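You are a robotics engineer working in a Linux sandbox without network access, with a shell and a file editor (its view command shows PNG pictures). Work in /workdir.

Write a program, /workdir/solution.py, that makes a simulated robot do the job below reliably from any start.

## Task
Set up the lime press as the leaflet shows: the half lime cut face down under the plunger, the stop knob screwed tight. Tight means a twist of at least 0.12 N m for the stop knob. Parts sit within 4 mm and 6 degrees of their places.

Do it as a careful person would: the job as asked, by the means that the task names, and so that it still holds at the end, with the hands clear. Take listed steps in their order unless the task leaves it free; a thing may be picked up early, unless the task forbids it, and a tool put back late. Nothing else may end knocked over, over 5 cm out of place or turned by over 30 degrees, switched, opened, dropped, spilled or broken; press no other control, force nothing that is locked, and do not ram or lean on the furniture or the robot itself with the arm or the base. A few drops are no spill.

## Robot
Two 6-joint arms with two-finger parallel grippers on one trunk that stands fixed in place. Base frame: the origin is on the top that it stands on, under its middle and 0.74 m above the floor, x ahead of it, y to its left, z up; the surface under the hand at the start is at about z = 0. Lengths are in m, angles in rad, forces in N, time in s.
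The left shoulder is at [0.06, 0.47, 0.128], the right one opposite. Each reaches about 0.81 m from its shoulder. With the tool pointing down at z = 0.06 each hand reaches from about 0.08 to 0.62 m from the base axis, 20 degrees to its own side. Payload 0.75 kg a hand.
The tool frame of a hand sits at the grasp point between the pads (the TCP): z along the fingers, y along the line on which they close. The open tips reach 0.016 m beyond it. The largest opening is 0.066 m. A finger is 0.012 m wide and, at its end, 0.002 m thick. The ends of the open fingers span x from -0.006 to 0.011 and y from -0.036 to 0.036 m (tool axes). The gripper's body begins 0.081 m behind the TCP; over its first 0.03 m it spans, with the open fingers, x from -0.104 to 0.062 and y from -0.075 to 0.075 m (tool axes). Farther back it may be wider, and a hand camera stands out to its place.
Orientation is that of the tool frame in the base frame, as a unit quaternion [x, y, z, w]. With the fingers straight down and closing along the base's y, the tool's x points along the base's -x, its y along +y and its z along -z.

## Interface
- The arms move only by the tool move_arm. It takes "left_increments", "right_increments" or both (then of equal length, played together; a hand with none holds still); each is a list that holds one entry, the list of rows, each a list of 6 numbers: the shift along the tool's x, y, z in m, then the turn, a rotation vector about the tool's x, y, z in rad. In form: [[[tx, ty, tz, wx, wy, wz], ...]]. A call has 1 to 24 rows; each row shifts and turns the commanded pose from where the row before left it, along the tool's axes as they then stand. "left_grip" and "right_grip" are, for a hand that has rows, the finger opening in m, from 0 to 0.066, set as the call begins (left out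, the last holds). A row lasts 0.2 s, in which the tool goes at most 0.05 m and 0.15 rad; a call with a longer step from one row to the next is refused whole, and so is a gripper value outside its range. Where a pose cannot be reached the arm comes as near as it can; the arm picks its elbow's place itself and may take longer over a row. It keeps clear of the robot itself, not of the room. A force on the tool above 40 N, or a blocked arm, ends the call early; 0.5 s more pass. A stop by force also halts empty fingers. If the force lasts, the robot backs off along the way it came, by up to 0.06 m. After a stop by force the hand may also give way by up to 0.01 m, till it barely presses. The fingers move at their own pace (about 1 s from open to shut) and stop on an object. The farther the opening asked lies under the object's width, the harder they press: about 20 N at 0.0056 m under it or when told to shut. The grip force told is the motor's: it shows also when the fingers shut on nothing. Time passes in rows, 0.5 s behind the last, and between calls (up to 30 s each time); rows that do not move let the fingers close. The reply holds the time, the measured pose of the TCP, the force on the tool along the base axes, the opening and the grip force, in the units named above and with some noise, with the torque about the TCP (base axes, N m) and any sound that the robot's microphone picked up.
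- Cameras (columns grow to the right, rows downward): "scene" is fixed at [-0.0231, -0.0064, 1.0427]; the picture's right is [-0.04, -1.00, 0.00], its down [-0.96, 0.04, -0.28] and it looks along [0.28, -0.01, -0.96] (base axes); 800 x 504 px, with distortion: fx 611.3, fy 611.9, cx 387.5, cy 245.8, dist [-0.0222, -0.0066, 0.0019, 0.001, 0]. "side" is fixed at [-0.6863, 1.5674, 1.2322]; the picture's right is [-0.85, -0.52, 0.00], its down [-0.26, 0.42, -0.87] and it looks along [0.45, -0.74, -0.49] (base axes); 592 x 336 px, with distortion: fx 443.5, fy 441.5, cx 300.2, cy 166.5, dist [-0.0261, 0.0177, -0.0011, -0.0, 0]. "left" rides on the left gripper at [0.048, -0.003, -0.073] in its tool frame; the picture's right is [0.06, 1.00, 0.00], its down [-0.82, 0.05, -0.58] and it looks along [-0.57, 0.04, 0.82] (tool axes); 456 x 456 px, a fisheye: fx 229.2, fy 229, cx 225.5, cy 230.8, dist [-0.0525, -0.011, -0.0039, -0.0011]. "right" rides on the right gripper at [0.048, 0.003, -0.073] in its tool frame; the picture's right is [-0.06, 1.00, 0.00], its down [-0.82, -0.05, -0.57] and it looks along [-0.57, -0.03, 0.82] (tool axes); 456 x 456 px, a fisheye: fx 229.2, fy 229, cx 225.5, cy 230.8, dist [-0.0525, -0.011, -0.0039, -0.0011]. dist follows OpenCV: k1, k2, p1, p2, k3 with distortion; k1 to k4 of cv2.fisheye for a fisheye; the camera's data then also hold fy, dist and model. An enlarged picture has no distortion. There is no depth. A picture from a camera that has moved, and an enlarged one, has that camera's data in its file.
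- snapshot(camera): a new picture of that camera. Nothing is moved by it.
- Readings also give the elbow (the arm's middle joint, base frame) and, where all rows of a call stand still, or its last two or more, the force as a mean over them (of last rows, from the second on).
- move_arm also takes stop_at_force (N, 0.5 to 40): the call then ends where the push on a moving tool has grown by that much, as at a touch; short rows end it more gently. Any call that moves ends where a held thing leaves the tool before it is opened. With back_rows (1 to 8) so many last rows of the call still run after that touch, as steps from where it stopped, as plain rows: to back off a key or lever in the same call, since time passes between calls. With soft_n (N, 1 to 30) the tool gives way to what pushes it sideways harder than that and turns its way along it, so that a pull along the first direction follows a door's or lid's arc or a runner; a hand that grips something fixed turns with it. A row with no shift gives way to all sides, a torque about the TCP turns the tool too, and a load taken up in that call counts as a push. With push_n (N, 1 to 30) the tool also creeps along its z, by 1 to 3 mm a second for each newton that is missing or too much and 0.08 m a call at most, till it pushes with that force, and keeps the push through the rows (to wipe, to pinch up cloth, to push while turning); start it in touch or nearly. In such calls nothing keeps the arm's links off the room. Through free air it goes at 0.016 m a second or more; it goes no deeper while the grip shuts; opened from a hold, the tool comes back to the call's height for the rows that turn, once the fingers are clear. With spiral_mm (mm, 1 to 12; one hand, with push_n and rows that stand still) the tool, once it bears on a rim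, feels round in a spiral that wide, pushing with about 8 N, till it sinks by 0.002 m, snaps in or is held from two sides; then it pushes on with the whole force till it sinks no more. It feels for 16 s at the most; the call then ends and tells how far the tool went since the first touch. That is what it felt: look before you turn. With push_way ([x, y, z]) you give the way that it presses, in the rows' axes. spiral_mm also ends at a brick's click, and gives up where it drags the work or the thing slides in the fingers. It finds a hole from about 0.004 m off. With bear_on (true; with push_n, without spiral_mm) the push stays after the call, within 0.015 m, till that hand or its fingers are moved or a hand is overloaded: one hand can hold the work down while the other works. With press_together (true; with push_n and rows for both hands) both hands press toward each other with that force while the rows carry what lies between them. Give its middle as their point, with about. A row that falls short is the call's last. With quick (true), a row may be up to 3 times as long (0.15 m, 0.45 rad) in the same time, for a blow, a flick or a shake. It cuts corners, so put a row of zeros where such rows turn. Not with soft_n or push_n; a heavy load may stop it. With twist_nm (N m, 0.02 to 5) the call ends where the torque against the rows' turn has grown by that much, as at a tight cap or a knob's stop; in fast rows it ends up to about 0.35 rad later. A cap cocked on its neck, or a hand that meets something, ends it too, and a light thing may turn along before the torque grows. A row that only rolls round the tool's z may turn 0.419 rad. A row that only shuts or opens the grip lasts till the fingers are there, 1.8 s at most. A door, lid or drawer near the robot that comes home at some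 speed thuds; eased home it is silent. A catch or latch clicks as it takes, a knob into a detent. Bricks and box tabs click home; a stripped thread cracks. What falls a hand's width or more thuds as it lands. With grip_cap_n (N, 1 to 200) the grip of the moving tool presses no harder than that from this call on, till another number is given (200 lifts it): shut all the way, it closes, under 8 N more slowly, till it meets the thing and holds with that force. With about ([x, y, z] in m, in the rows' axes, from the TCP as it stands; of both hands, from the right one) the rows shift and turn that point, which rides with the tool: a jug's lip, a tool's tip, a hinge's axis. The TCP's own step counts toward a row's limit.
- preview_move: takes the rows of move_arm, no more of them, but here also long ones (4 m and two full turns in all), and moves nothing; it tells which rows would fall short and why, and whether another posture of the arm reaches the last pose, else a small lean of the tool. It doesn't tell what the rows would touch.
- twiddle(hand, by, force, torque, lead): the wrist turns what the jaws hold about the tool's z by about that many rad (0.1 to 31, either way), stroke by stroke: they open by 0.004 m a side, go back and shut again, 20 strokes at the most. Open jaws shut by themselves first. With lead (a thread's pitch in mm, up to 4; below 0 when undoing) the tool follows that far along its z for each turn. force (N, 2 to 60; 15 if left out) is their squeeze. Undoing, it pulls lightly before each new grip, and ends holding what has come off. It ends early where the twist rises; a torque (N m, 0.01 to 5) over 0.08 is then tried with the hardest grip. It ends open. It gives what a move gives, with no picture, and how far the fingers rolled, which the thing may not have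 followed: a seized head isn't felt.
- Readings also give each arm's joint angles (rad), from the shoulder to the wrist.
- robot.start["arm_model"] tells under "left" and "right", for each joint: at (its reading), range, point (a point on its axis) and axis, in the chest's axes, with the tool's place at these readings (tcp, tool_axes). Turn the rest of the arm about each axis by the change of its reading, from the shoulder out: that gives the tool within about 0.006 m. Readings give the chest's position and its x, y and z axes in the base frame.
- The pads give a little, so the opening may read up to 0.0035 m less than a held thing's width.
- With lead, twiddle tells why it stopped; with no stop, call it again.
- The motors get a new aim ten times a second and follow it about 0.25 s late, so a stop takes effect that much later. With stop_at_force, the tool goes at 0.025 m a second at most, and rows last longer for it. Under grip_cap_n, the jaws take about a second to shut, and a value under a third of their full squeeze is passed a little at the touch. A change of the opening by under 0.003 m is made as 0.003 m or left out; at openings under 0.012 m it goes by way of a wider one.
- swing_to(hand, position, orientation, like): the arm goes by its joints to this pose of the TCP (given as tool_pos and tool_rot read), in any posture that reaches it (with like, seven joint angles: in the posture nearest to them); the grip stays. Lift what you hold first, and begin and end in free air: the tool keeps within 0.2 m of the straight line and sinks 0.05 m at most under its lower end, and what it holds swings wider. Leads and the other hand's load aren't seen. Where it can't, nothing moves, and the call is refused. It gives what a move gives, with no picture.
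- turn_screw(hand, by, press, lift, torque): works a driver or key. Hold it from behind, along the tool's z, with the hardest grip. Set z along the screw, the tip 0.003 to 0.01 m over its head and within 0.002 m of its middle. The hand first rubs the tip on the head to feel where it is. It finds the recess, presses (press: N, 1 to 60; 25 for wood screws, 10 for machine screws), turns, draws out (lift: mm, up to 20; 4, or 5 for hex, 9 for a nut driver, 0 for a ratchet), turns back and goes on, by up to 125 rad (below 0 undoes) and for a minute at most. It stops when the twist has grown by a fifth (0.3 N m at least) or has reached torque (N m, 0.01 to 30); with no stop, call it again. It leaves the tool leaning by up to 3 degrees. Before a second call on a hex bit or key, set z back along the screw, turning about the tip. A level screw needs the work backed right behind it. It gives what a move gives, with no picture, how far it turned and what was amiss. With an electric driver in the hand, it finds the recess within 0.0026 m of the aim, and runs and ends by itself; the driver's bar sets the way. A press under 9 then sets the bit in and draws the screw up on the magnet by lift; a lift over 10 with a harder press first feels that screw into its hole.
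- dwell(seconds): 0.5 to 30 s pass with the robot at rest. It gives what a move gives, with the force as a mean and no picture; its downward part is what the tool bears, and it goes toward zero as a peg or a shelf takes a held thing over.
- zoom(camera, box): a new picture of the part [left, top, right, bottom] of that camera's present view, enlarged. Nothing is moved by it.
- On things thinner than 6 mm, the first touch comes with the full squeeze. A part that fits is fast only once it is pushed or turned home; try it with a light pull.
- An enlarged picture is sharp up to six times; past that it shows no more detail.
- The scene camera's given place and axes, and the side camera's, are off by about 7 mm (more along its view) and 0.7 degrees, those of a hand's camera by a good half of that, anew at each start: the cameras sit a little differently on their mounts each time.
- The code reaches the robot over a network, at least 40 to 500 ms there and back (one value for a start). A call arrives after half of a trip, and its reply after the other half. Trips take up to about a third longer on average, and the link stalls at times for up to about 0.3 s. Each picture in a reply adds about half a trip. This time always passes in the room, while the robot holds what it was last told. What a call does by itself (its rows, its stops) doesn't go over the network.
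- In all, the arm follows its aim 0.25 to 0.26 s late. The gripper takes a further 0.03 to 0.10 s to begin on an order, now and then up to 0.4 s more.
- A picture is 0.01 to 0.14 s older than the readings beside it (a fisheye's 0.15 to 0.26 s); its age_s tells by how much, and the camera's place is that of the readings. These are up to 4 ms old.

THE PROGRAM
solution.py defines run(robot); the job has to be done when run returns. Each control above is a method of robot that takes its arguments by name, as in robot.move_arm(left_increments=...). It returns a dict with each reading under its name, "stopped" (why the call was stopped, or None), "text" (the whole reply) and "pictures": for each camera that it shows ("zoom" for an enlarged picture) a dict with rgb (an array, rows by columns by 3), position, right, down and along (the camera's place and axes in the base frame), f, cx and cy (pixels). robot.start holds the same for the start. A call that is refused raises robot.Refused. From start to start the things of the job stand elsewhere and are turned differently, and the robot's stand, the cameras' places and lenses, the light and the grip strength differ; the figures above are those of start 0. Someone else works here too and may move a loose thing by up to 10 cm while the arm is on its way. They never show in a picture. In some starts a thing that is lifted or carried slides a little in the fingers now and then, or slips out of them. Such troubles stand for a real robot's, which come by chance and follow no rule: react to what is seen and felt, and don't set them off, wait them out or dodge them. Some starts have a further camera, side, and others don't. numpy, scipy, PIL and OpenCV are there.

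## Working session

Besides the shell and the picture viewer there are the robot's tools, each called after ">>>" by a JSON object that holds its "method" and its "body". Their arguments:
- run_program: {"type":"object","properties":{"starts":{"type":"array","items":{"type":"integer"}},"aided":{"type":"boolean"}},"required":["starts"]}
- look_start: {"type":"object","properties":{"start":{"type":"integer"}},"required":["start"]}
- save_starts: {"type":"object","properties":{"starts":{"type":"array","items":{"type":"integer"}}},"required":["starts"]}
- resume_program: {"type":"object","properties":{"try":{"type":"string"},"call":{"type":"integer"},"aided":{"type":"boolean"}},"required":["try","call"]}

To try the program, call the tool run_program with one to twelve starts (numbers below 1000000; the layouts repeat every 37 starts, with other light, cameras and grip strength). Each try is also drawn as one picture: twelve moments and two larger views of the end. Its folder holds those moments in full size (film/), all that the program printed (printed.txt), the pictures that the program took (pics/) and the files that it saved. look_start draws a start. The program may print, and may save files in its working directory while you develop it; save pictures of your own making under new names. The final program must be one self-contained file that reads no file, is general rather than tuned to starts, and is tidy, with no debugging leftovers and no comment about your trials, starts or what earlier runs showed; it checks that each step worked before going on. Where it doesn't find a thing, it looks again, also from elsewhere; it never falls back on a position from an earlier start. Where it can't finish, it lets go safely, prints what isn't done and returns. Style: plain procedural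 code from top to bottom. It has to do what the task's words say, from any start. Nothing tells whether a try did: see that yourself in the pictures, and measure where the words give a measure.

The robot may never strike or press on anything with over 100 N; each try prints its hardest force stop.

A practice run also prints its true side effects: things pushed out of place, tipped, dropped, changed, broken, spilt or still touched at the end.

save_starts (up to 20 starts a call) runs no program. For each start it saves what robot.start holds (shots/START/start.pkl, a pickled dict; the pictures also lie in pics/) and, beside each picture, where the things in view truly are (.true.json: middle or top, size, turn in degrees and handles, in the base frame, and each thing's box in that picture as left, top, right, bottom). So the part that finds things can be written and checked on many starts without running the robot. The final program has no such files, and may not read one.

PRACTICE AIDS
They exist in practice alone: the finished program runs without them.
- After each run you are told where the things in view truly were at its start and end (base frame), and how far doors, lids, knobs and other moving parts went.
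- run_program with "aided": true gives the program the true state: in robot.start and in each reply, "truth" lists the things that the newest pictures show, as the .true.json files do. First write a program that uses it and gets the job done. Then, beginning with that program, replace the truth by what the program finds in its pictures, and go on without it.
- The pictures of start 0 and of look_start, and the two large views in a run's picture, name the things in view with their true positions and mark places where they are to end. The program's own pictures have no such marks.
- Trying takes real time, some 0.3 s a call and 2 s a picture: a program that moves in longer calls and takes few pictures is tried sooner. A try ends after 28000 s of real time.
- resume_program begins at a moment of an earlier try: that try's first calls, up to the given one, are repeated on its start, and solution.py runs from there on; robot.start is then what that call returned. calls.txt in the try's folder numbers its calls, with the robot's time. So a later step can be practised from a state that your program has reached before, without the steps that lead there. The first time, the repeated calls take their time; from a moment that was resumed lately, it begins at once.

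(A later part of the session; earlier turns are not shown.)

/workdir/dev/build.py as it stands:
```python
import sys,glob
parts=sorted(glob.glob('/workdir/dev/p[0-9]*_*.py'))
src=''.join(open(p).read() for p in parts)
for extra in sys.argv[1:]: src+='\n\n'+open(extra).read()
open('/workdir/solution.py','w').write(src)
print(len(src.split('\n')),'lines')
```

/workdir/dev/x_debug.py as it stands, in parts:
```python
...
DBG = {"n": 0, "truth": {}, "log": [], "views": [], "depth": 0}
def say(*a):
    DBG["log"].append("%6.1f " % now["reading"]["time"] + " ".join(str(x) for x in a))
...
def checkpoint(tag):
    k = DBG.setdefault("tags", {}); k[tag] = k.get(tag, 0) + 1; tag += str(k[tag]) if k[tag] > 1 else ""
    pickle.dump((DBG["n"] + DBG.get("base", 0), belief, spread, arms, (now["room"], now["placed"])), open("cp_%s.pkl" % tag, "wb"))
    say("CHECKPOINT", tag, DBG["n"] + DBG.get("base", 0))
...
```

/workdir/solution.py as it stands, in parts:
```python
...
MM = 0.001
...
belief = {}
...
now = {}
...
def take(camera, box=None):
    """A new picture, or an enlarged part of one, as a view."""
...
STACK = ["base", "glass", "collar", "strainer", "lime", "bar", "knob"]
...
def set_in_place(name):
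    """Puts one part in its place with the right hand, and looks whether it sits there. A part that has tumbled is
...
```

```bash
cd /workdir; for d in runs/063_start5*; do echo "== $d"; cat $d/printed.txt | head -20; done; ls runs/063_start518; sed -n 1330,1790p solution.py
```

```text
== runs/063_start512
== runs/063_start513
== runs/063_start514
== runs/063_start515
== runs/063_start516
== runs/063_start517
== runs/063_start518
== runs/063_start519
== runs/063_start520
== runs/063_start521
== runs/063_start522
== runs/063_start523
calls.txt
film
film.png
pics
printed.txt
solution.py
                for turn in AZIMUTHS[::3]:
                    goal = pose_of(place + fall * UP, rot_z(turn)) @ tool
                    choices.append((awkwardness(hand, [goal, shifted(goal, HOVER * UP)], skin, things)
                                    + cost + fall / (2.5 * MM), goal))
    return min(choices, key=lambda choice: choice[0])


def best_grip(hand, name):
    """The cost and the grip that suit best both where the part lies and where it is to go."""
    skin, choices = hand_skin(min(GRIPS[name][1] + 20, 66) * MM), [(1e6, None)]
    around, around_seat, places = solids(), solids([name]), free_spots(name)
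    for tilt in (np.arange(-165, 166, 5) if is_tumbled(name) else np.arange(0, 46, 5)) * DEG:
        grip = grip_on(name, 0, tilt)
        costs = costs_round(hand, belief[name], grip, HOVER, skin, around)
        if not is_tumbled(name):
            there = costs_round(hand, seat_of(name), grip, (SEATS[name][1] + 16) * MM, skin, around_seat)
            costs += np.minimum(there, np.roll(there, len(there) // 2)) if name == "bar" else there.min()
            costs += 0.6 * (tilt - 28 * DEG)**2
        elif costs.min() < 8:
            costs += best_rest(hand, name, grip, places)[0]
        else:
            continue
        choices.append((costs.min(), grip_on(name, AZIMUTHS[np.argmin(costs)], tilt)))
    return min(choices, key=lambda choice: choice[0])


def holding(hand):
    return abs(opening(hand) / MM - GRIPS[arms[hand]["held"][0]][1] + 1.5) < 4.5


def let_go(hand):
    """Opens the fingers and draws the hand up. Where a rim keeps them from opening, it tries a little higher."""
    name, held = arms[hand]["held"]
    width, lost = min(max(GRIPS[name][1], opening(hand) / MM) + 9, 66) * MM, not holding(hand)
    for _ in range(3):
        set_fingers(hand, width)
        if opening(hand) > width - 2.5 * MM:
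            break
        set_fingers(hand, 0, GRIPS[name][2])
        glide(hand, shifted(true_tool(hand), 3 * MM * UP), 1.5 * MM)
    believe(name, true_tool(hand) @ held, doubt_of(2.5 * MM, 4 * DEG))
    if lost:
        del belief[name]
    arms[hand]["held"] = None
    glide(hand, lifted(true_tool(hand), HOVER), 5 * MM)


def lower(hand, goal, gap_left):
    """Lowers the held part till it hangs just over its seat, and no farther than lets the fingers open."""
    skin, things = hand_skin(opening(hand) + 6 * MM), solids()

    def is_tight(tool):
        return clearances(hand, joints_for(hand, tool), skin, things).min() < 2 * MM

    while gap_left < 8 * MM and is_tight(shifted(goal, gap_left * UP)):
        gap_left += 0.5 * MM
    goal = shifted(goal, gap_left * UP)
    glide(hand, goal, 2.5 * MM, touching=True)
    short = true_tool(hand)[2, 3] - goal[2, 3]
    if short > 1.5 * MM:
        glide(hand, shifted(goal, -min(short, 5 * MM) * UP), 2.5 * MM, touching=True)
    for _ in range(3):
        if true_tool(hand)[2, 3] < goal[2, 3] - 0.8 * MM and is_tight(true_tool(hand)):
            glide(hand, shifted(goal, 1 * MM * UP), 1.5 * MM)
    return holding(hand)


def put_down(hand):
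    """Empties the hand: what it still holds is left on a free spot, as nearly upright as can be."""
    for _ in range(3):
        name, held = arms[hand]["held"]
        goal = best_rest(hand, name, inverse(held), free_spots(name))[1] if holding(hand) else None
        if goal is not None and travel(hand, shifted(goal, HOVER * UP)):
            check_hold(hand)
            if np.linalg.norm(gap(held, arms[hand]["held"][1]) * [1, 1, 1, 0.03, 0.03, 0.03]) < 4 * MM:
                lower(hand, goal, 0.5 * MM)
                break
    let_go(hand)


def pick(hand, name):
    """Takes up a part in a way that lets it be set in its place, or be turned upright if it has tumbled."""
    _, width, force = GRIPS[name]
    set_fingers(hand, (width + 20) * MM)
    for rise, play, lean in ((0.09, 5 * MM, 5 * DEG), (HOVER, 2 * MM, 0.5 * DEG)):
        cost, grip = best_grip(hand, name)
        if cost > (60 if rise == HOVER else 1e5):
            return False
        above = [lifted(belief[name] @ grip, r) for r in np.linspace(rise, HOVER, 4)]
        if not travel(hand, roomiest(hand, above)):
            return False
        loosen("board", doubt_of((1 * MM, 1 * MM, 0), (0, 0, 0.3 * DEG)))
        loosen(name, doubt_of((play, play, 0.2 * play), lean))
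        view = take(hand)
        look(view, "board")
        if not look(view, name, 20):
            return False
        if width < 50:
            look(close_up(view, middle_of(name, belief[name]), 0.04), name)
        rest_on_top(name)
    goal = belief[name] @ grip
    settle(hand, lifted(goal, HOVER), 2 * MM, 2)
    if not (glide(hand, lifted(goal, 11 * MM), 5 * MM) and glide(hand, goal, 3 * MM) and settle(hand, goal, 1.4 * MM)):
        return False
    above = lifted(true_tool(hand), HOVER)
    held = inverse(true_tool(hand)) @ belief[name]
    set_fingers(hand, 0, force)
    held[1, 3] -= carry(held, GRIPS[name][0] * MM * UP)[1]
    arms[hand]["held"] = name, held
    if not holding(hand):
        let_go(hand)
        return False
    if glide(hand, above, 5 * MM) and check_hold(hand):
        return True
    put_down(hand)
    return False


def check_hold(hand, guides=()):
    """Measures the held part and the things it is to be set on. Gives those of them all that it saw."""
    name, view = arms[hand]["held"][0], take(hand)
    if not (holding(hand) and look_at_held(view, hand)):
        return []
    seen = [guide for guide in guides if look(view, guide, 12)]
    if name in ("lime", "knob"):
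        near = close_up(view, carry(belief[name], 5 * MM * UP), 0.033)
        look_at_held(near, hand)
        if "strainer" in seen and name == "lime":
            look(near, "strainer")
    return [name] + seen


def bring(hand, name):
    """Brings the held part over its seat, checking both by eye. Gives the tool's pose for the part in its seat."""
    depth, guides, looks = SEATS[name][1] * MM, ["base"] + now["placed"][-2:], 0
    skin, step = hand_skin(min(GRIPS[name][1] + 9, 66) * MM), len(AZIMUTHS) // 2 if name == "bar" else 1
    for _ in range(8):
        grip = inverse(arms[hand]["held"][1])
        turn = heading(true_tool(hand)[:3, 1]) - heading((seat_of(name) @ grip)[:3, 1])
        goal = seat_of(name) @ pose_of(rot=rot_z(np.pi * round(turn / np.pi) if name == "bar" else turn)) @ grip
        above = shifted(goal, (depth + 7 * MM) * UP)
        if looks > 1 and is_near(hand, above, (0.3 + 0.7 * looks) * MM):
            return goal
        if is_near(hand, above, 14 * MM) and in_reach(hand, above):
            settle(hand, above, 1.2 * MM, 2)
        else:
            costs = costs_round(hand, seat_of(name), grip, depth + 12 * MM, skin, solids(), step)
            goal = seat_of(name) @ pose_of(rot=rot_z(AZIMUTHS[::step][np.argmin(costs)])) @ grip
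            if costs.min() > 200 or not travel(hand, shifted(goal, (depth + 16 * MM) * UP)):
                return None
        seen = check_hold(hand, guides)
        if not seen:
            return None
        looks += len(seen) > 1
    return None


def start_on_thread(hand, goal):
    """Presses the held knob over the post's tip, feeling round for it if need be. Tells whether it went on."""
    low = shifted(goal, -4 * MM * UP)
    glide(hand, shifted(goal, 7 * MM * UP), 2.5 * MM)
    glide(hand, low, 1.5 * MM, touching=True)
    for radius in (0, 1.5 * MM, 2.5 * MM, 3.5 * MM):
        if radius:
            ring = [shifted(low, radius * rot_z(a)[:, 0]) for a in np.arange(20) * np.pi / 10] + [low]
            follow(hand, [joints_for(hand, pose) for pose in ring], touching=True)
        if true_tool(hand)[2, 3] < goal[2, 3] + 2.4 * MM:
            break
    return bool(check_hold(hand, ["base", "bar"])) and abs(belief["knob"][2, 3] - seat_of("knob")[2, 3]) < 2.6 * MM


def see_in_place(hand, name, play=1 * MM):
    """Looks for a part where it belongs, and tells whether it is thereabouts."""
    view = take(hand)
    follow_base(view, play)
    seat = seat_of(name)
    if name == "knob":
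        believe(name, shifted(seat, -3 * MM * UP), doubt_of((1 * MM, 1 * MM, 3 * MM), 0.5 * DEG))
        view = close_up(view, carry(seat, 12 * MM * UP), 0.035)
    else:
        facing = heading(belief[name][:3, 0]) if name in belief else heading(seat[:3, 0])
        aside = 6 * MM if name == "lime" else 3 * MM
        believe(name, pose_of(seat[:3, 3], rot_z(facing)), doubt_of((aside, aside, 3 * MM), 4 * DEG))
    tie(name, np.diag([1, 1, 1, 0, 0, 0]) @ np.eye(len(spread))[block("base")])
    return look(view, name, 20)


def is_seated(name, aside=3.6 * MM):
    miss = belief[name][:3, 3] - seat_of(name)[:3, 3]
    high_enough = miss[2] > (-9 if name == "knob" else -2.5) * MM
    return (np.linalg.norm(miss[:2]) < aside and miss[2] < 2.5 * MM and high_enough
            and angle_between(belief[name][:3, 2], UP) < (8 if name == "lime" else 5) * DEG)


def lies_in_strainer(name):
    return name == "lime" and not is_tumbled(name) and np.linalg.norm(gap(belief[name], seat_of(name))[:3]) < 11 * MM


def centre_lime(hand):
    """A lime that lies in the strainer offers no grip. If a closer look shows it off centre, the fingers push it to
    the middle, closing just over the rim. Tells whether it sits then."""
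    set_fingers(hand, 66 * MM)
    for aside in np.array([2, 2.4, 3, 3.6]) * MM:
        seat, choices = seat_of("lime"), []
        across = 8 * np.cos(AZIMUTHS - heading((inverse(seat) @ belief["lime"])[:3, 3]))**2
        for tilt in np.arange(0, 46, 15) * DEG:
            grip = shifted(grip_on("lime", 0, tilt), 6 * MM * UP)
            costs = costs_round(hand, seat, grip, HOVER, hand_skin(66 * MM), solids(["lime"])) + across
            choices.append((costs.min(), pose_of(rot=rot_z(AZIMUTHS[np.argmin(costs)])) @ grip))
        cost, grip = min(choices, key=lambda choice: choice[0])
        if cost > 60 or not (travel(hand, lifted(seat @ grip, HOVER)) and see_in_place(hand, "lime")):
            return False
        if is_seated("lime", aside):
            return True
        goal = seat_of("lime") @ grip
        if glide(hand, lifted(goal, 11 * MM), 5 * MM) and glide(hand, goal, 3 * MM) and settle(hand, goal, 1 * MM):
            set_fingers(hand, 42.5 * MM, GRIPS["lime"][2])
            set_fingers(hand, 66 * MM)
        glide(hand, lifted(true_tool(hand), HOVER), 5 * MM)
    return False


def set_in_place(name):
    """Puts one part in its place with the right hand, and looks whether it sits there. A part that has tumbled is
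    only turned and put down again."""
    tumbled = is_tumbled(name)
    if lies_in_strainer(name):
        return centre_lime("right")
    if is_seated(name):
        return True
    if not pick("right", name):
        return False
    goal = None if tumbled else bring("right", name)
    fall = (3.5 if name == "lime" else 1.2) * MM
    if goal is None or not (start_on_thread("right", goal) if name == "knob" else lower("right", goal, fall)):
        put_down("right")
        return False
    let_go("right")
    if not see_in_place("right", name):
        return False
    if lies_in_strainer(name):
        return is_seated(name, 2 * MM) or centre_lime("right")
    return is_seated(name)


def study(name, spot):
    """Looks closely, from one side and if need be from the other, how a part lies on a spot."""
    for side in (0.9, -0.9):
        travel("right", lookout("right", spot[:3, 3] + 0.02 * UP, 0.2, side))
        view = take("right")
        follow_base(view, 1 * MM)
        near = close_up(view, spot[:3, 3] + 0.02 * UP, 0.8 * np.abs(skin_of(name)).max() + 0.025)
        if make_out(near, name, spot) and lowest_point(name, belief[name])[2] > spot[2, 3] - 8 * MM:
            return True
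    belief.pop(name, None)
    return False


def relocate(name):
    """Looks for a part on the table, then on the press, then on the table again from nearer by."""
    for attempts in (1, 0, 5):
        if not attempts:
            if study(name, seat_of(name)):
                return
            continue
        park("right")
        if find([name], attempts, fallen=True):
            pose = belief[name]
            if study(name, pose_of(ground_under(middle_of(name, pose)), rot_z(heading(pose[:3, 0])))):
                rest_on_top(name)
                return


def take_stock():
    """After a setback: sees where the base now is, whether the last part placed still sits, and where the next is."""
    park("right")
    view = take("scene")
    if not follow_base(view, 25 * MM, 60):
        follow_base(view, 40 * MM, 200)
    loosen("board", doubt_of((10 * MM, 10 * MM, 0), (0, 0, 3 * DEG)))
    look(view, "board", 20)
    top = belief[STACK[len(now["placed"])]][:3, 3]
    for side in (0.4, -0.4):
        travel("right", lookout("right", np.r_[top[:2], max(top[2], 0.1)], 0.24, side))
        if all(see_in_place("right", name, 4 * MM) and is_seated(name) for name in now["placed"][-1:]):
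            break
    else:
        belief.pop(now["placed"].pop())
        return
    follow_base(take("right"), 4 * MM)
    for name in STACK[len(now["placed"]) + 1:][:1]:
        relocate(name)


# ---------------------------------------------------------------- screwing the stop knob down

STROKE = 2.6
TIGHT = 0.12


def screwing_pose(hand, tilt):
    """The pose at which a stroke begins: the tool's axis through the knob's head, the wrist rolled back."""
    head = carry(belief["knob"], 20 * MM * UP)
    rot = pointing(heading(head - SHOULDER[hand]), tilt) @ rot_z(-STROKE)
    return pose_of(head - 6 * MM * rot[:, 2], rot)


def screwing_plan(hands):
    """The one of these hands that can best turn the knob, and the least lean with which it reaches there."""
    skin, things, choices = hand_skin(44 * MM), solids(["knob"]), []
    for hand in hands:
        for tilt in np.arange(0, 25) * DEG:
            tool = screwing_pose(hand, tilt)
            cost = awkwardness(hand, [tool, shifted(tool, 25 * MM * UP)], skin, things)
            choices.append((cost + 12 * tilt + 0.3 * (hand == "left"), hand, tilt))
    return min(choices)[1:]


def roll(hand, angle, step, **options):
    """Turns the last joint alone to this angle."""
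    start = arms[hand]["command"]
    count = int(abs(angle - start[5]) / step) + 1
    return send(hand, list(np.linspace(start, np.r_[start[:5], angle], count + 1)[1:]), **options)


def twist(hand, count):
    """The mean of so many readings of the torque on the last joint, with its friction."""
    felt = []
    for _ in range(count):
        felt.append(-true_tool(hand)[:3, 2] @ now["reading"][hand + "_ft_torque"])
        send(hand, [])
    return np.mean(felt)


def false_twist(hand):
    """How much of the torque may come from the pads' rocking on the knob, when the hand leans."""
    return 0.25 * angle_between(true_tool(hand)[:3, 2], -UP)


def bear_down(hand, depth):
    """Presses the knob down, which keeps the base from sliding and lets the hand follow the thread."""
    glide(hand, shifted(true_tool(hand), -depth * UP), 2 * MM, touching=True)


def on_knob(hand):
    return 18 * MM < opening(hand) < 31 * MM


def grip_knob(hand):
    """Centres the open fingers on the knob, looking from above and again from round it, and shuts them lightly."""
    for play in (5 * MM, 1 * MM):
        if not see_in_place(hand, "knob", play):
            return False
        goal = screwing_pose(*screwing_plan([hand]))
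        settle(hand, goal, 0.9 * MM)
    if is_near(hand, goal, 5 * MM):
        set_fingers(hand, 0, 12)
    return on_knob(hand)


def leave_knob(hand):
    """Draws the fingers back off the knob and opens them. If they have lost it, they open only once they are clear."""
    if on_knob(hand):
        set_fingers(hand, 42 * MM)
    glide(hand, true_tool(hand) @ pose_of(-25 * MM * UP), 5 * MM)
    set_fingers(hand, 42 * MM)


def runs_freely(hand, idle):
    """Turns the knob through one stroke, or till it resists. Adds the twists felt on the way to the idle ones."""
    bear_down(hand, 8 * MM)
    while arms[hand]["command"][5] < STROKE - 0.1:
        through = roll(hand, min(arms[hand]["command"][5] + 1.3, STROKE), 0.06, twist_nm=0.06 + false_twist(hand))
        felt = twist(hand, 3)
        if not (through and on_knob(hand)) or felt > 0.1 + false_twist(hand):
            return False
        idle.append(felt)
    return True


def wring(hand, idle):
    """Turns on a little with the hardest grip. Gives the twist that this took, beyond the idle one."""
    set_fingers(hand, 0)
    bear_down(hand, 14 * MM)
    idle += false_twist(hand)
    for _ in range(11):
        roll(hand, min(arms[hand]["command"][5] + 0.04, JOINT_HIGH[5]), 0.02)
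        felt = twist(hand, 5) - idle
        if felt > 1.7 * TIGHT:
            break
    return (felt + twist(hand, 5) - idle) / 2


def screw_down(hand):
    """Turns the knob stroke by stroke, till it is at the foot of the thread and tight in two grips running."""
    idle, free, firm = [0.04], True, 0
    for _ in range(16):
        gripped = grip_knob(hand)
        free = gripped and free and runs_freely(hand, idle)
        if not free and on_knob(hand):
            free = wring(hand, np.mean(idle)) < 1.15 * TIGHT
            firm = 0 if free else firm + 1
        leave_knob(hand)
        if not gripped or firm > 1 and belief["knob"][2, 3] < seat_of("knob")[2, 3] - 4.5 * MM:
            return gripped
        roll(hand, -STROKE, 0.13)
    return False


def tighten():
    """Screws the knob tight with the hand that suits, and takes that hand away."""
    hand, tight = screwing_plan(SHOULDER)[0], False
    if hand == "left":
        park("right")
    if hand == "right" or calibrate(hand):
        set_fingers(hand, 42 * MM)
        tight = travel(hand, shifted(screwing_pose(*screwing_plan([hand])), 25 * MM * UP)) and screw_down(hand)
    park(hand)
    return tight


# ---------------------------------------------------------------- the job

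PARTS = ["lime", "collar", "bar", "knob", "strainer", "glass"]
SETBACKS = 16


def assemble():
    """Sets the parts in their places in the leaflet's order, from the first that is missing. Tells whether all sit."""
    for name in STACK[len(now["placed"]) + 1:]:
        if not (name in belief and set_in_place(name)):
            return False
        now["placed"].append(name)
    return True


def run(robot):
    begin(robot)
    for hand in SHOULDER:
        park(hand)
    if not find(["board", "base"]):
        print("Not done: could not find the press and its board; nothing was moved")
        return
    find(PARTS, 1)
    if not calibrate("right"):
        print("Not done: the hand's camera could not make out the press; nothing was moved")
        return
    face_threaded_post("right")
    find(name for name in PARTS if name not in belief)
    for _ in range(SETBACKS):
        if assemble() and tighten():
            return
        take_stock()
    park("right")
    print("Not done: the stop knob is not tight")
    for name in STACK[len(now["placed"]) + 1:]:
        print("Not done: the", name, "is not in its place")
```

View /workdir/runs/063_start518/film.png

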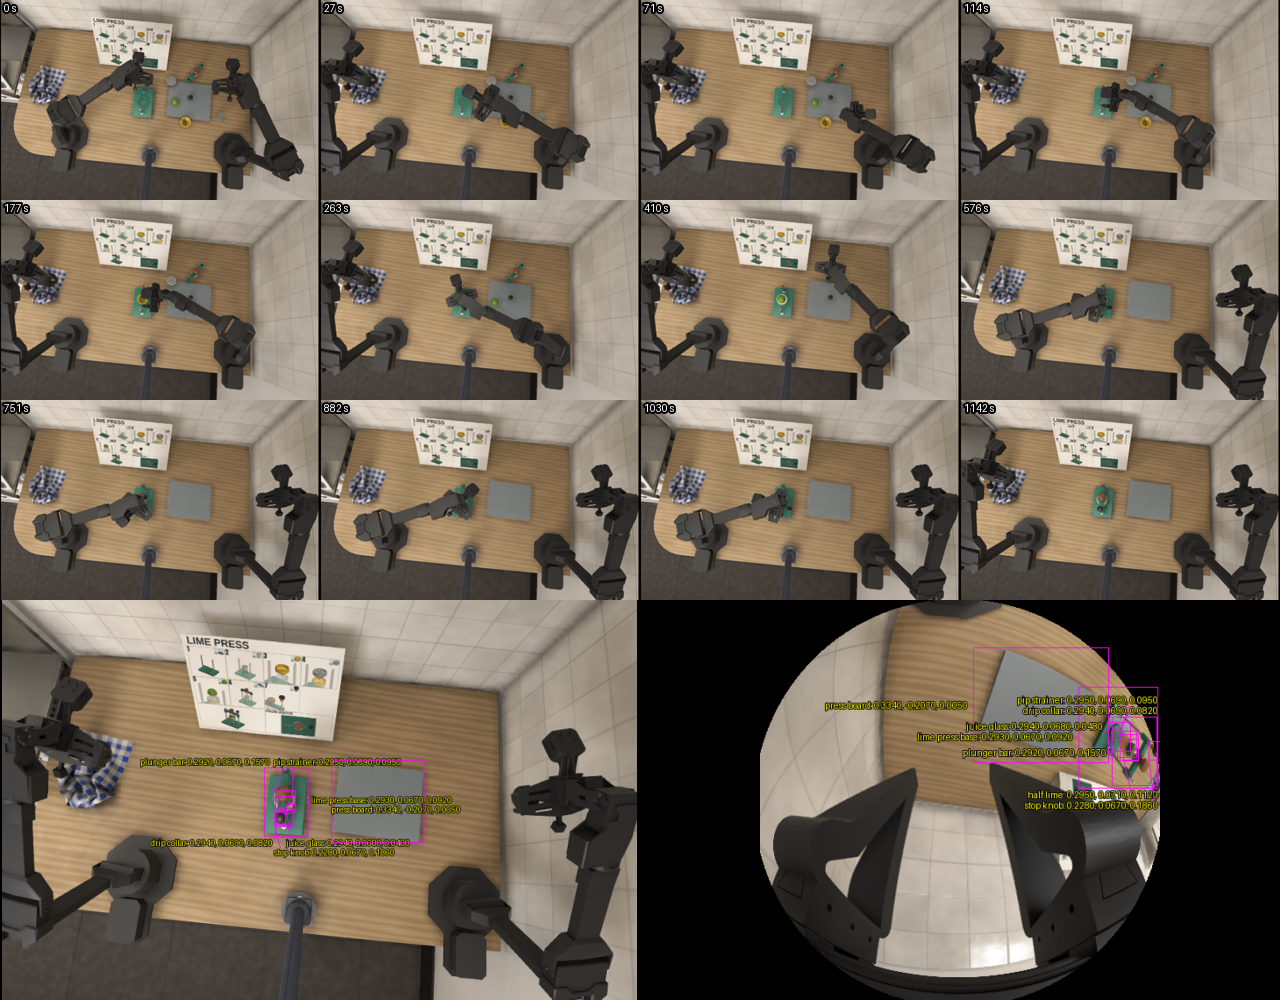

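```bash
cd /workdir; sed -n 1215,1332p solution.py; cat dev/resume.py; cat dev/y.py; cat dev/x_debug.py | head -120
```

```text
def calibrate(hand):
    """Learns the arm's joint offsets from the base and the board, seen from three sides."""
    sure = 0
    for side in (0, 1, -1, 0.4, -0.4):
        travel(hand, lookout(hand, belief["base"][:3, 3] + 0.06 * UP, 0.26 if sure else 0.34, side))
        view = take(hand)
        for name in ("board", "base"):
            doubt = spread.copy()
            if look(view, name, 20 if sure else 60):
                if not sure:
                    spread[:] = doubt
                    look(view, name)
                sure += name == "base"
        if sure == 3:
            break
    return sure > 1


def face_threaded_post(hand):
    """Turns the base's frame so that its x points at the post with the thread."""
    lead = 0.0
    for side in (None, 0.8, -0.8, 0):
        if side is not None:
            travel(hand, lookout(hand, belief["base"][:3, 3] + 0.14 * UP, 0.22, side))
        view = take(hand)
        look(view, "base")
        for end in (1, -1):
            top = belief["base"] @ pose_of((end * POST_X, 0, 0.1515))
            near = close_up(view, carry(top, 0.02 * UP), 0.04)
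            threaded, plain = (support(near, tip, top, doubt_of(1.5 * MM, 0.5 * DEG), 24)[0] for tip in POST_TIPS)
            lead += end * (threaded - plain)
        if abs(lead) > 25:
            break
    if lead < 0:
        belief["base"] = belief["base"] @ pose_of(rot=rot_z(np.pi))


# ---------------------------------------------------------------- taking and setting down

STACK = ["base", "glass", "collar", "strainer", "lime", "bar", "knob"]
# The height of the fingertips on each part and its width there in mm, and the squeeze in N.
GRIPS = {"glass": (44, 51.6, 10), "collar": (9.5, 58, 10), "strainer": (10, 58, 10), "lime": (4.5, 45, 4.5),
         "bar": (45, 39.6, 18), "knob": (11, 28, 16)}
# How high each part sits over the underside of the one below, and how deep it goes into or over it, in mm.
SEATS = {"glass": (17.5, 8), "collar": (53, 7), "strainer": (14.8, 7), "lime": (13.2, 5), "bar": (25.5, 60),
         "knob": (53.3, 13)}
# To turn a tumbled part over: the height at which it is gripped and how far from the TCP in mm, and the lean in
# degrees from which it rights itself.
TURNING = {"glass": (40, 4, 20), "collar": (11, 13, 68), "strainer": (9, 13, 70), "lime": (2, 7, 59),
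           "bar": (51, 8, 16), "knob": (20, 10, 12)}
AZIMUTHS = np.arange(0, 360, 6) * DEG
HOVER = 35 * MM
THREAD_START = 178.3 * MM


def grip_on(name, azimuth, tilt):
    """The tool's pose in a part's frame, with the part's axis through the pads; through their ends if it is upright."""
    rot = pointing(azimuth, tilt)
    height, pad = GRIPS[name][0], (7 * np.sin(tilt), 0, 15)
    if is_tumbled(name):
        height, pad = TURNING[name][0], (0, 0, TURNING[name][1])
    return pose_of((height * UP - rot @ pad) * MM, rot)


def lifted(tool, rise):
    """The tool's pose raised in the plane between the fingers."""
    return shifted(tool, rise * unit(UP - tool[2, 1] * tool[:3, 1]))


def seat_of(name):
    """Where a part of the stack belongs: on the one below it, and toward the press's axis so that no drift adds up."""
    below = belief[STACK[STACK.index(name) - 1]]
    point = carry(below, SEATS[name][0] * MM * UP)
    point[:2] += (1 if name == "bar" else 0.55) * (belief["base"][:2, 3] - point[:2])
    if name == "knob":
        point = carry(belief["base"], (POST_X, 0, THREAD_START))
    return pose_of(point, belief["base"][:3, :3])


def costs_round(hand, pose, grip, rise, skin, things, step=1):
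    """The awkwardness of a grip on a part at this pose, and above it, for each turn about the part's axis."""
    here, costs = joints(hand), []
    for turn in AZIMUTHS[::step]:
        tool = pose @ pose_of(rot=rot_z(turn)) @ grip
        costs.append(awkwardness(hand, [tool, lifted(tool, rise)], skin, things)
                     + 0.05 * np.linalg.norm(joints_for(hand, tool) - here))
    return np.array(costs)


def free_spots(name):
    """A few level places on the board or beside it where a part has room."""
    points, size = GRID[::5, ::5].reshape(-1, 2), np.abs(skin_of(name)[:, :2]).max() + 12 * MM
    others = [(belief[other], body) for other in BODIES if other in belief and other not in (name, "board")
              for body in BODIES[other]]
    room = np.min([footprint(pose, body, points) for pose, body in others + ROBOT + now["room"]], axis=0) - size
    edge = footprint(belief["board"], BODIES["board"][0], points)
    merit = np.minimum(room, 0.07) - 0.4 * np.linalg.norm(points - belief["board"][:2, 3], axis=1)
    merit[(room < 0) | (np.abs(edge) < size) | (edge > 0.15) | (points[:, 0] < 0.12)] = -np.inf
    found = []
    while len(found) < 5 and merit.max() > -np.inf:
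        found.append(points[np.argmax(merit)])
        merit[np.linalg.norm(points - found[-1], axis=1) < 0.07] = -np.inf
    return [ground_under(point) for point in found]


def best_rest(hand, name, grip, places):
    """The cost and the tool's pose for leaving a part so that it stands upright, or else so that it lies ready for
    another turn. The part may have to fall the last bit, where the hand's body would touch the table first."""
    skin, things, steady = hand_skin(min(GRIPS[name][1] + 9, 66) * MM), solids([name]), TURNING[name][2]
    choices = [(1e6, None)]
    for lean, cost in ((0, 0), (steady / 2, 1), (steady, 2), (180 if name == "lime" else 90, 25)):
        for sign in (1, -1) if lean % 180 else (1,):
            tool = resting(name, np.zeros(3), rot_of(sign * lean * DEG * grip[:3, 1])) @ grip
            fall = max(0, 10 * MM - carry(tool, HAND_SKIN)[:, 2].min())
            for place in places if fall < 30 * MM else ():
                for turn in AZIMUTHS[::3]:
                    goal = pose_of(place + fall * UP, rot_z(turn)) @ tool
                    choices.append((awkwardness(hand, [goal, shifted(goal, HOVER * UP)], skin, things)
"""resume.py RUN TAG BODY.py : builds a solution that restores a checkpoint and runs BODY's later(robot)"""
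import sys,glob,base64,pickle,os
f=(glob.glob(f'/workdir/runs/{sys.argv[1]}/cp_{sys.argv[2]}.pkl')+glob.glob(f'/workdir/runs/{sys.argv[1]}*/cp_{sys.argv[2]}.pkl'))[0]
raw=open(f,'rb').read()
open('/tmp/r.py','w').write(open(sys.argv[3]).read()+'\ndef job(robot):\n    restore(robot, %r)\n    later(robot)\n'%base64.b64encode(raw))
os.system('python3 /workdir/dev/build.py /tmp/r.py /workdir/dev/x_debug.py'); print('try',f.split('/')[-2],'call',pickle.loads(raw)[0])
def later(robot):
    for _ in range(4):
        if assemble() and tighten():
            return
        take_stock()
import pickle, time as _time, traceback
np.set_printoptions(precision=1, suppress=True, linewidth=200)
DBG = {"n": 0, "truth": {}, "log": [], "views": [], "depth": 0}
def say(*a):
    DBG["log"].append("%6.1f " % now["reading"]["time"] + " ".join(str(x) for x in a))
def _truth(name):
    t = DBG["truth"].get(name)
    return None if t is None else np.array(t["centre"])
class Spy:
    def __init__(self, robot):
        self.robot, self.start, self.Refused = robot, robot.start, robot.Refused
    def __getattr__(self, call):
        def go(**kw):
            DBG["n"] += 1
            try:
                r = getattr(self.robot, call)(**kw)
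            except self.Refused as e:
                say("REFUSED", call, e); raise
            for t in r.get("truth") or []: DBG["truth"][t["name"].split()[-1]] = t
            if r.get("stopped"): say("STOPPED", call, r["stopped"])
            for k in r:
                if "out of reach" in k: say("STOPPED short", k[:5], r[k][-110:])
            if call in ("twiddle",) or "sound" in r: say("TEXT", call, {k: v for k, v in r.items() if k not in now["reading"] or k == "sound"}, r["text"][:300])
            return r
        return go
_fit = fit
def fit(views, shape, expected, doubt, tries=0):
    pose, share, info = _fit(views, shape, expected, doubt, tries)
    name = next((n for n, s in SHAPES.items() if s is shape), "other")
    v = views[0]
    if "camera" in v and not DBG["depth"]:
        g = gap(pose, expected); k = len(DBG["views"])
        tr = _truth(name); extra = ""
        if tr is not None:
            t = DBG["truth"][name]
            extra = "| vs truth %s tilt %.1f/%.1f" % ((carry(pose, [0, 0, t["size"][2] / 2]) - tr) / MM, angle_between(pose[:3, 2], UP) / DEG, t["tilt"])
        px = trace(v, shape, pose)[0]
        say("#%d c%d fit %s %s share %.2f n %d step %s %s" % (k, DBG["n"], v["camera"], name, share, len(px), g[:3] / MM, g[3:] / DEG), extra)
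        if "png" not in v: v["png"] = cv2.imencode(".png", v["rgb"])[1]; v["mask"] = cv2.imencode(".png", v["open"])[1]
        DBG["views"].append(dict({a: b for a, b in v.items() if a not in ("tones", "open", "rgb", "blockers")}, name=name, expected=expected, doubt=doubt,
            found=pose, share=share, px=px, tries=tries, belief={n: b.copy() for n, b in belief.items()}, truth=dict(DBG["truth"]),
            held={h: a.get("held") for h, a in arms.items()}, tool={h: true_tool(h) for h in arms}, reading={a: b for a, b in now["reading"].items() if a not in ("pictures", "truth")}))
    return pose, share, info
_make_out = make_out
def make_out(view, name, spot):
    global look
    _look = look
    def look(*a):
        DBG["depth"] = 0
        return _look(*a)
    DBG["depth"] = 1
    try:
        return _make_out(view, name, spot)
    finally:
        look = _look; DBG["depth"] = 0
_send = send
def send(hand, commands, **options):
    rec = dict(hand=hand, c0=arms[hand]["command"].copy(), q0=joints(hand), commands=np.array(commands), trim=arms[hand]["trim"].copy(), options=options, held=arms[hand]["held"] and arms[hand]["held"][0], n=DBG["n"])
    r = _send(hand, commands, **options)
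    rec.update(q1=joints(hand), raw=now["reading"][hand + "_joint angles"], rot=now["reading"][hand + "_tool_rot"], pos=now["reading"][hand + "_tool_pos"], W=np.r_[now["reading"][hand + "_force"], now["reading"][hand + "_ft_torque"]], ok=r, aim=DBG.pop("aim", None))
    DBG.setdefault("moves", []).append(rec)
    return r
_follow = follow
def follow(hand, path, touching=False, **options):
    DBG["aim"] = (np.array(path), touching)
    return _follow(hand, path, touching, **options)
def _wrap(fname):
    f = globals()[fname]
    def g(*a, **k):
        t0 = _time.process_time(); r = f(*a, **k)
        words = [x for x in a if isinstance(x, str)]
        extra = ""
        if fname in ("settle", "glide", "travel"):
            m = gap(a[1], true_tool(a[0])); extra = "miss %s %s at %s F %s" % (m[:3] / MM, m[3:] / DEG, true_tool(a[0])[:3, 3] / MM, now["reading"][a[0] + "_force"])
        if fname == "set_fingers": extra = "%.1f -> %.1f F %.1f" % (a[1] / MM, opening(a[0]) / MM, now["reading"][a[0] + "_gripper_force"])
        if fname in ("study", "make_out") and r:
            n = words[0]; extra = "tilt %.0f / %s" % (angle_between(belief[n][:3, 2], UP) / DEG, DBG["truth"].get(n, {}).get("tilt"))
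        if fname == "lower": extra = "miss %s at %s" % (gap(a[1], true_tool(a[0]))[:3] / MM, true_tool(a[0])[:3, 3] / MM)
        if fname == "best_grip" and r[1] is not None: extra = "cost %.2f tilt %.0f az %.0f" % (r[0], angle_between(r[1][:3, 2], -UP) / DEG, heading((belief[a[1]] @ r[1])[:3, 1]) / DEG - 90)
        if fname == "look_at_held" and r:
            G = inverse(arms[a[1]]["held"][1]); extra = "tip in part %s tilt %.1f roll %.1f" % (carry(G, [0, 0, 0.015]) / MM, angle_between(G[:3, 2], -UP) / DEG, np.arcsin(G[2, 1]) / DEG)
        if fname == "calibrate": extra = "offsets %s" % (belief[a[0]] / DEG)
        if fname == "is_seated": extra = "miss %s tilt %.1f" % ((belief[a[0]][:3, 3] - seat_of(a[0])[:3, 3]) / MM, angle_between(belief[a[0]][:3, 2], UP) / DEG)
        if fname in ("wring", "twist"): extra = "%.3f q5 %.2f lag %.3f tool %s" % (r, joints(a[0])[5], arms[a[0]]["command"][5] - joints(a[0])[5], true_tool(a[0])[:3, 3] / MM)
        if fname == "screwing_plan": extra = "%s %.0f" % (r[0], r[1] / DEG)
        if fname == "grip_knob": extra = "bottom %.1f base %s %.1f" % (belief["knob"][2, 3] / MM, belief["base"][:2, 3] / MM, heading(belief["base"][:3, 0]) / DEG)
        say("c%d" % DBG["n"], fname, *words, r if isinstance(r, (bool, np.bool_)) else "", extra, "(%.0fs)" % (_time.process_time() - t0) if _time.process_time() - t0 > 3 else "")
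        return r
    globals()[fname] = g
for _f in "settle glide travel set_fingers best_grip look_at_held calibrate is_seated pick bring find face_threaded_post set_in_place take_stock start_on_thread see_in_place grip_knob leave_knob wring twist screwing_plan put_down tighten anchor let_go study relocate make_out best_rest_ lower centre_lime".split():
    if _f in globals(): _wrap(_f)
_job = globals().get("job") or run
def run(robot):
    try:
        _job(Spy(robot))
    except Exception:
        print(traceback.format_exc()[-400:]); say(traceback.format_exc())
    open("debug.txt", "w").write("\n".join(DBG["log"]) + "\n")
    pickle.dump(DBG["views"], open("views.pkl", "wb")); pickle.dump(DBG.get("moves"), open("moves.pkl", "wb"))
def checkpoint(tag):
    k = DBG.setdefault("tags", {}); k[tag] = k.get(tag, 0) + 1; tag += str(k[tag]) if k[tag] > 1 else ""
    pickle.dump((DBG["n"] + DBG.get("base", 0), belief, spread, arms, (now["room"], now["placed"])), open("cp_%s.pkl" % tag, "wb"))
    say("CHECKPOINT", tag, DBG["n"] + DBG.get("base", 0))
def restore(robot, blob):
    import base64
    n, b, s, a, room = pickle.loads(base64.b64decode(blob))
    belief.update(b); spread[:] = s; arms.update({h: dict({"missed": []}, **v) for h, v in a.items()}); DBG["base"] = n
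    now.update(robot=robot, reading=robot.start if "time" in robot.start else robot.dwell(seconds=0.5), room=room[0], placed=room[1])
def assemble():
    for name in STACK[len(now["placed"]) + 1:]:
        checkpoint(name)
        if not (name in belief and set_in_place(name)):
            return False
        now["placed"].append(name)
    checkpoint("screw")
    return True
```

```bash
cd /workdir; cut -c1-150 runs/063_start518/calls.txt | awk 'NR>=130 && NR<=260'; ls runs/063_start518/pics | head -100
```

```text
130 304.7 s move_arm
131 307.1 s move_arm
132 307.2 s snapshot
133 308.0 s zoom
134 309.6 s move_arm
135 311.2 s move_arm
136 313.7 s move_arm
137 314.0 s snapshot
138 316.1 s move_arm
139 322.7 s move_arm
140 327.1 s move_arm
141 327.4 s snapshot
142 330.0 s move_arm
143 331.6 s move_arm
144 333.6 s move_arm
145 335.0 s move_arm
146 336.6 s move_arm
147 338.9 s move_arm
148 345.9 s move_arm
149 350.2 s move_arm
150 350.3 s snapshot
151 352.8 s move_arm
152 354.6 s move_arm
153 357.6 s move_arm
154 359.4 s move_arm
155 361.9 s move_arm
156 368.6 s move_arm
157 372.9 s move_arm
158 373.0 s snapshot
159 375.3 s move_arm
160 376.9 s move_arm
161 379.4 s move_arm
162 381.8 s move_arm
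163 384.4 s move_arm
164 386.2 s move_arm
165 388.4 s move_arm
166 395.5 s move_arm
167 400.3 s move_arm
168 400.4 s snapshot
169 402.6 s move_arm
170 409.8 s move_arm
171 411.6 s move_arm
172 411.7 s snapshot
173 412.2 s zoom
174 415.8 s move_arm
175 415.9 s snapshot
176 416.4 s zoom
177 418.3 s move_arm
178 419.9 s move_arm
179 422.4 s move_arm
180 423.8 s move_arm
181 426.2 s move_arm
182 426.3 s snapshot
183 433.0 s move_arm
184 434.4 s move_arm
185 434.5 s snapshot
186 437.5 s move_arm
187 439.9 s move_arm
188 440.1 s snapshot
189 446.5 s move_arm
190 447.7 s move_arm
191 449.2 s move_arm
192 450.8 s move_arm
193 453.1 s move_arm
194 453.2 s snapshot
195 455.2 s move_arm
196 462.6 s move_arm
197 463.4 s move_arm
198 463.6 s snapshot
199 463.9 s zoom
200 469.2 s move_arm
201 469.3 s snapshot
202 469.6 s zoom
203 471.9 s move_arm
204 473.8 s move_arm
205 475.4 s move_arm
206 477.8 s move_arm
207 479.2 s move_arm
208 481.6 s move_arm
209 481.7 s snapshot
210 481.9 s zoom
211 488.2 s move_arm
212 489.9 s move_arm
213 490.0 s snapshot
214 490.7 s zoom
215 492.9 s move_arm
216 495.3 s move_arm
217 495.4 s snapshot
218 496.1 s zoom
219 498.2 s move_arm
220 500.6 s move_arm
221 500.7 s snapshot
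222 501.5 s zoom
223 503.2 s move_arm
224 505.6 s move_arm
225 505.7 s snapshot
226 506.2 s zoom
227 512.5 s move_arm
228 515.5 s move_arm
229 516.3 s swing_to
230 521.7 s move_arm
231 521.9 s snapshot
232 529.4 s move_arm
233 532.9 s move_arm
234 533.0 s snapshot
235 540.4 s move_arm
236 546.1 s move_arm
237 549.5 s move_arm
238 549.6 s snapshot
239 551.8 s move_arm
240 559.2 s move_arm
241 564.7 s move_arm
242 570.1 s move_arm
243 572.4 s move_arm
244 572.5 s snapshot
245 573.0 s zoom
246 575.8 s move_arm
247 578.2 s move_arm
248 578.3 s snapshot
249 578.8 s zoom
250 581.2 s move_arm
251 582.6 s move_arm
252 584.5 s move_arm
253 594.1 s move_arm
254 594.9 s move_arm
255 595.7 s move_arm
256 596.6 s move_arm
257 601.8 s move_arm
258 602.6 s move_arm
259 603.4 s move_arm
260 604.3 s move_arm
000_left.json
000_left.png
000_right.json
000_right.png
000_scene.json
000_scene.png
000_side.json
000_side.png
009_scene.json
009_scene.png
010_zoom.json
010_zoom.png
011_scene.json
011_scene.png
012_zoom.json
012_zoom.png
013_zoom.json
013_zoom.png
014_zoom.json
014_zoom.png
015_zoom.json
015_zoom.png
016_zoom.json
016_zoom.png
018_zoom.json
018_zoom.png
021_right.json
021_right.png
025_right.json
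025_right.png
031_right.json
031_right.png
032_right.json
032_right.png
033_zoom.json
033_zoom.png
034_zoom.json
034_zoom.png
040_right.json
040_right.png
043_right.json
043_right.png
050_right.json
050_right.png
058_right.json
058_right.png
062_right.json
062_right.png
067_right.json
067_right.png
076_right.json
076_right.png
079_right.json
079_right.png
086_right.json
086_right.png
093_right.json
093_right.png
096_right.json
096_right.png
100_right.json
100_right.png
104_right.json
104_right.png
110_right.json
110_right.png
113_right.json
113_right.png
123_right.json
123_right.png
126_right.json
126_right.png
130_right.json
130_right.png
136_right.json
136_right.png
141_right.json
141_right.png
142_zoom.json
142_zoom.png
145_right.json
145_right.png
146_zoom.json
146_zoom.png
153_right.json
153_right.png
154_zoom.json
154_zoom.png
158_right.json
158_right.png
159_zoom.json
159_zoom.png
162_right.json
162_right.png
163_zoom.json
163_zoom.png
168_right.json
168_right.png
172_right.json
172_right.png
```

```bash
cd /workdir/dev; cat > y4.py <<'EOF'
def job(robot):
    global tighten
    def stack_truth(tag):
        take("scene")
        t = DBG["truth"]; b = np.array(t["base"]["centre"])[:2]
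        say("TRUE", tag, {n: tuple(np.round((np.array(t[n]["centre"])[:2] - b) / MM, 1).tolist()) for n in now["placed"] if n in t and n != "knob"})
        say("MINE", tag, {n: tuple(np.round((belief[n][:2, 3] - belief["base"][:2, 3]) / MM, 1).tolist()) for n in now["placed"] if n != "knob"})
    global assemble
    def assemble():
        for name in STACK[len(now["placed"]) + 1:]:
            checkpoint(name)
            if not (name in belief and set_in_place(name)):
                return False
            now["placed"].append(name)
            stack_truth(name)
        return True
    tighten = lambda: True
    PLAIN_RUN(robot)
PLAIN_RUN = run
EOF
cat build.py; python3 build.py y4.py x_debug.py; grep -n "def take(" -A14 ../solution.py; python3 - <<'EOF'
import json,glob
f=sorted(glob.glob('/workdir/shots/200/pics/*.true.json'))[0]
print(open(f).read()[:900])
EOF
```

```text
import sys,glob
parts=sorted(glob.glob('/workdir/dev/p[0-9]*_*.py'))
src=''.join(open(p).read() for p in parts)
for extra in sys.argv[1:]: src+='\n\n'+open(extra).read()
open('/workdir/solution.py','w').write(src)
print(len(src.split('\n')),'lines')
1926 lines
812:def take(camera, box=None):
813-    """A new picture, or an enlarged part of one, as a view."""
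814-    if box is None:
815-        picture = now["robot"].snapshot(camera=camera)["pictures"][camera]
816-    else:
817-        picture = now["robot"].zoom(camera=camera, box=box)["pictures"]["zoom"]
818-    view = dict(view_of(picture, true_camera(camera)), camera=camera)
819-    for finger in at_fingers(FINGER_HULL, opening(camera)) if camera in arms else ():
820-        cover(view, carry(true_tool(camera), finger))
821-    return view
822-
823-
824-def close_up(view, point, radius):
825-    """An enlarged picture of so much round a point of this view."""
826-    rows, cols = view["open"].shape
{"time_s": 0.0, "things": [{"name": "lime press base", "centre": [0.252, 0.041, 0.092], "size": [0.175, 0.115, 0.183], "yaw": -6.0, "tilt": 0, "foot_top_z": [0.0, 0.183], "box": [189, 4, 350, 230]}, {"name": "juice glass", "centre": [0.398, 0.02, 0.03], "size": [0.052, 0.052, 0.06], "yaw": 25.0, "tilt": 0, "foot_top_z": [0.0, 0.06], "box": [210, 191, 252, 246]}, {"name": "drip collar", "centre": [0.244, -0.364, 0.021], "size": [0.058, 0.058, 0.022], "yaw": 2.0, "tilt": 0, "foot_top_z": [0.01, 0.032], "box": [-4, 132, 26, 181]}, {"name": "pip strainer", "centre": [0.213, -0.135, 0.019], "size": [0.058, 0.058, 0.018], "yaw": -50.0, "tilt": 0, "foot_top_z": [0.01, 0.028], "box": [71, 66, 129, 125]}, {"name": "half lime", "centre": [0.379, -0.122, 0.023], "size": [0.045, 0.045, 0.025], "yaw": 47.0, "tilt": 0, "foot_top_z": [0.01, 0.035]}, {"name": "plunger bar", "centre": [0.496, -0.29, 0.03
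```

>>> {"method": "run_program", "body": {"starts": [518,517,502,519], "aided": true}}

```text
start 518: the program ran to its end; ended at 487 s after 240 calls; force stops 0; side effects: none; picture: runs/064_start518/film.png
truly, at the start (base frame, m): lime press base middle [0.293, 0.067, 0.092], turned -179.0 degrees; juice glass middle [0.244, -0.386, 0.03], turned 170.0 degrees; drip collar middle [0.202, -0.191, 0.012], turned 78.0 degrees; pip strainer middle [0.439, -0.089, 0.019], turned 27.0 degrees; half lime middle [0.313, -0.122, 0.023], turned 68.0 degrees; plunger bar middle [0.505, -0.23, 0.037], turned -37.0 degrees; stop knob middle [0.346, -0.21, 0.024], turned 38.0 degrees; press board middle [0.333, -0.208, 0.005], turned -91.0 degrees; lime press leaflet middle [0.607, 0.155, 0.133], turned -90.0 degrees
truly, at the end (base frame, m): lime press base middle [0.293, 0.067, 0.092], turned -179.0 degrees; juice glass middle [0.294, 0.068, 0.048], turned -15.0 degrees; drip collar middle [0.295, 0.069, 0.082], turned 169.0 degrees; pip strainer middle [0.295, 0.07, 0.095], turned 81.0 degrees; half lime middle [0.294, 0.069, 0.112], turned 160.0 degrees; plunger bar middle [0.294, 0.067, 0.157], turned 1.0 degrees; stop knob middle [0.228, 0.066, 0.192], turned 15.0 degrees; press board middle [0.334, -0.208, 0.005], turned -91.0 degrees; lime press leaflet middle [0.607, 0.155, 0.133], turned -90.0 degrees

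start 517: the program ran to its end; ended at 404 s after 194 calls; force stops 0; side effects: none; picture: runs/064_start517/film.png
truly, at the start (base frame, m): lime press base middle [0.265, 0.083, 0.092], turned 40.0 degrees; juice glass middle [0.292, -0.283, 0.04], turned -96.0 degrees; drip collar middle [0.209, -0.176, 0.011], turned -10.0 degrees; pip strainer middle [0.222, -0.363, 0.009], turned 0.0 degrees; half lime middle [0.262, -0.07, 0.023], turned -177.0 degrees; plunger bar middle [0.486, -0.198, 0.038], turned 59.0 degrees; stop knob middle [0.363, -0.209, 0.024], turned -29.0 degrees; press board middle [0.35, -0.191, 0.005], turned -91.0 degrees; lime press leaflet middle [0.585, 0.168, 0.133], turned -93.0 degrees
truly, at the end (base frame, m): lime press base middle [0.268, 0.081, 0.092], turned 38.0 degrees; juice glass middle [0.269, 0.082, 0.048], turned 76.0 degrees; drip collar middle [0.268, 0.083, 0.082], turned 118.0 degrees; pip strainer middle [0.268, 0.084, 0.095], turned -17.0 degrees; half lime middle [0.268, 0.083, 0.112], turned -163.0 degrees; plunger bar middle [0.267, 0.081, 0.157], turned 38.0 degrees; stop knob middle [0.32, 0.121, 0.192], turned 45.0 degrees; lime press leaflet middle [0.585, 0.168, 0.133], turned -93.0 degrees; press board middle [0.35, -0.191, 0.005], turned -91.0 degrees

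start 502: the program ran to its end; ended at 477 s after 192 calls; force stops 0; side effects: none; picture: runs/064_start502/film.png
truly, at the start (base frame, m): lime press base middle [0.196, -0.031, 0.092], turned 66.0 degrees; juice glass middle [0.253, -0.469, 0.03], turned -12.0 degrees; drip collar middle [0.377, -0.09, 0.011], turned 120.0 degrees; pip strainer middle [0.452, -0.292, 0.009], turned 54.0 degrees; half lime middle [0.153, -0.305, 0.017], turned -56.0 degrees; plunger bar middle [0.363, -0.28, 0.042], turned -89.0 degrees; stop knob middle [0.291, -0.291, 0.024], turned 49.0 degrees; press board middle [0.285, -0.3, 0.005], turned -90.0 degrees
truly, at the end (base frame, m): lime press base middle [0.196, -0.031, 0.092], turned 66.0 degrees; juice glass middle [0.196, -0.031, 0.048], turned -109.0 degrees; drip collar middle [0.195, -0.031, 0.082], turned -108.0 degrees; pip strainer middle [0.195, -0.03, 0.095], turned 94.0 degrees; half lime middle [0.195, -0.029, 0.112], turned -88.0 degrees; plunger bar middle [0.196, -0.031, 0.157], turned -114.0 degrees; stop knob middle [0.223, 0.028, 0.192], turned 122.0 degrees; lime press leaflet middle [0.551, 0.039, 0.133], turned -87.0 degrees; press board middle [0.285, -0.3, 0.005], turned -90.0 degrees

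start 519: the program ran to its end; ended at 396 s after 199 calls; force stops 0; side effects: none; picture: runs/064_start519/film.png
truly, at the start (base frame, m): lime press base middle [0.3, 0.058, 0.092], turned 89.0 degrees; juice glass middle [0.242, -0.425, 0.03], turned -120.0 degrees; drip collar middle [0.388, -0.363, 0.017], turned -159.0 degrees; pip strainer middle [0.217, -0.274, 0.019], turned -7.0 degrees; half lime middle [0.299, -0.155, 0.023], turned -85.0 degrees; plunger bar middle [0.42, -0.141, 0.042], turned 67.0 degrees; stop knob middle [0.334, -0.261, 0.024], turned 85.0 degrees; press board middle [0.326, -0.215, 0.005], turned -95.0 degrees; lime press leaflet middle [0.602, 0.094, 0.133], turned -92.0 degrees
truly, at the end (base frame, m): lime press base middle [0.3, 0.058, 0.092], turned 89.0 degrees; juice glass middle [0.3, 0.058, 0.048], turned -17.0 degrees; drip collar middle [0.299, 0.058, 0.082], turned -62.0 degrees; pip strainer middle [0.3, 0.058, 0.095], turned 131.0 degrees; half lime middle [0.301, 0.059, 0.112], turned -31.0 degrees; plunger bar middle [0.299, 0.058, 0.157], turned 89.0 degrees; stop knob middle [0.301, 0.123, 0.192], turned 43.0 degrees; lime press leaflet middle [0.602, 0.094, 0.133], turned -92.0 degrees; press board middle [0.326, -0.215, 0.005], turned -95.0 degrees
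```

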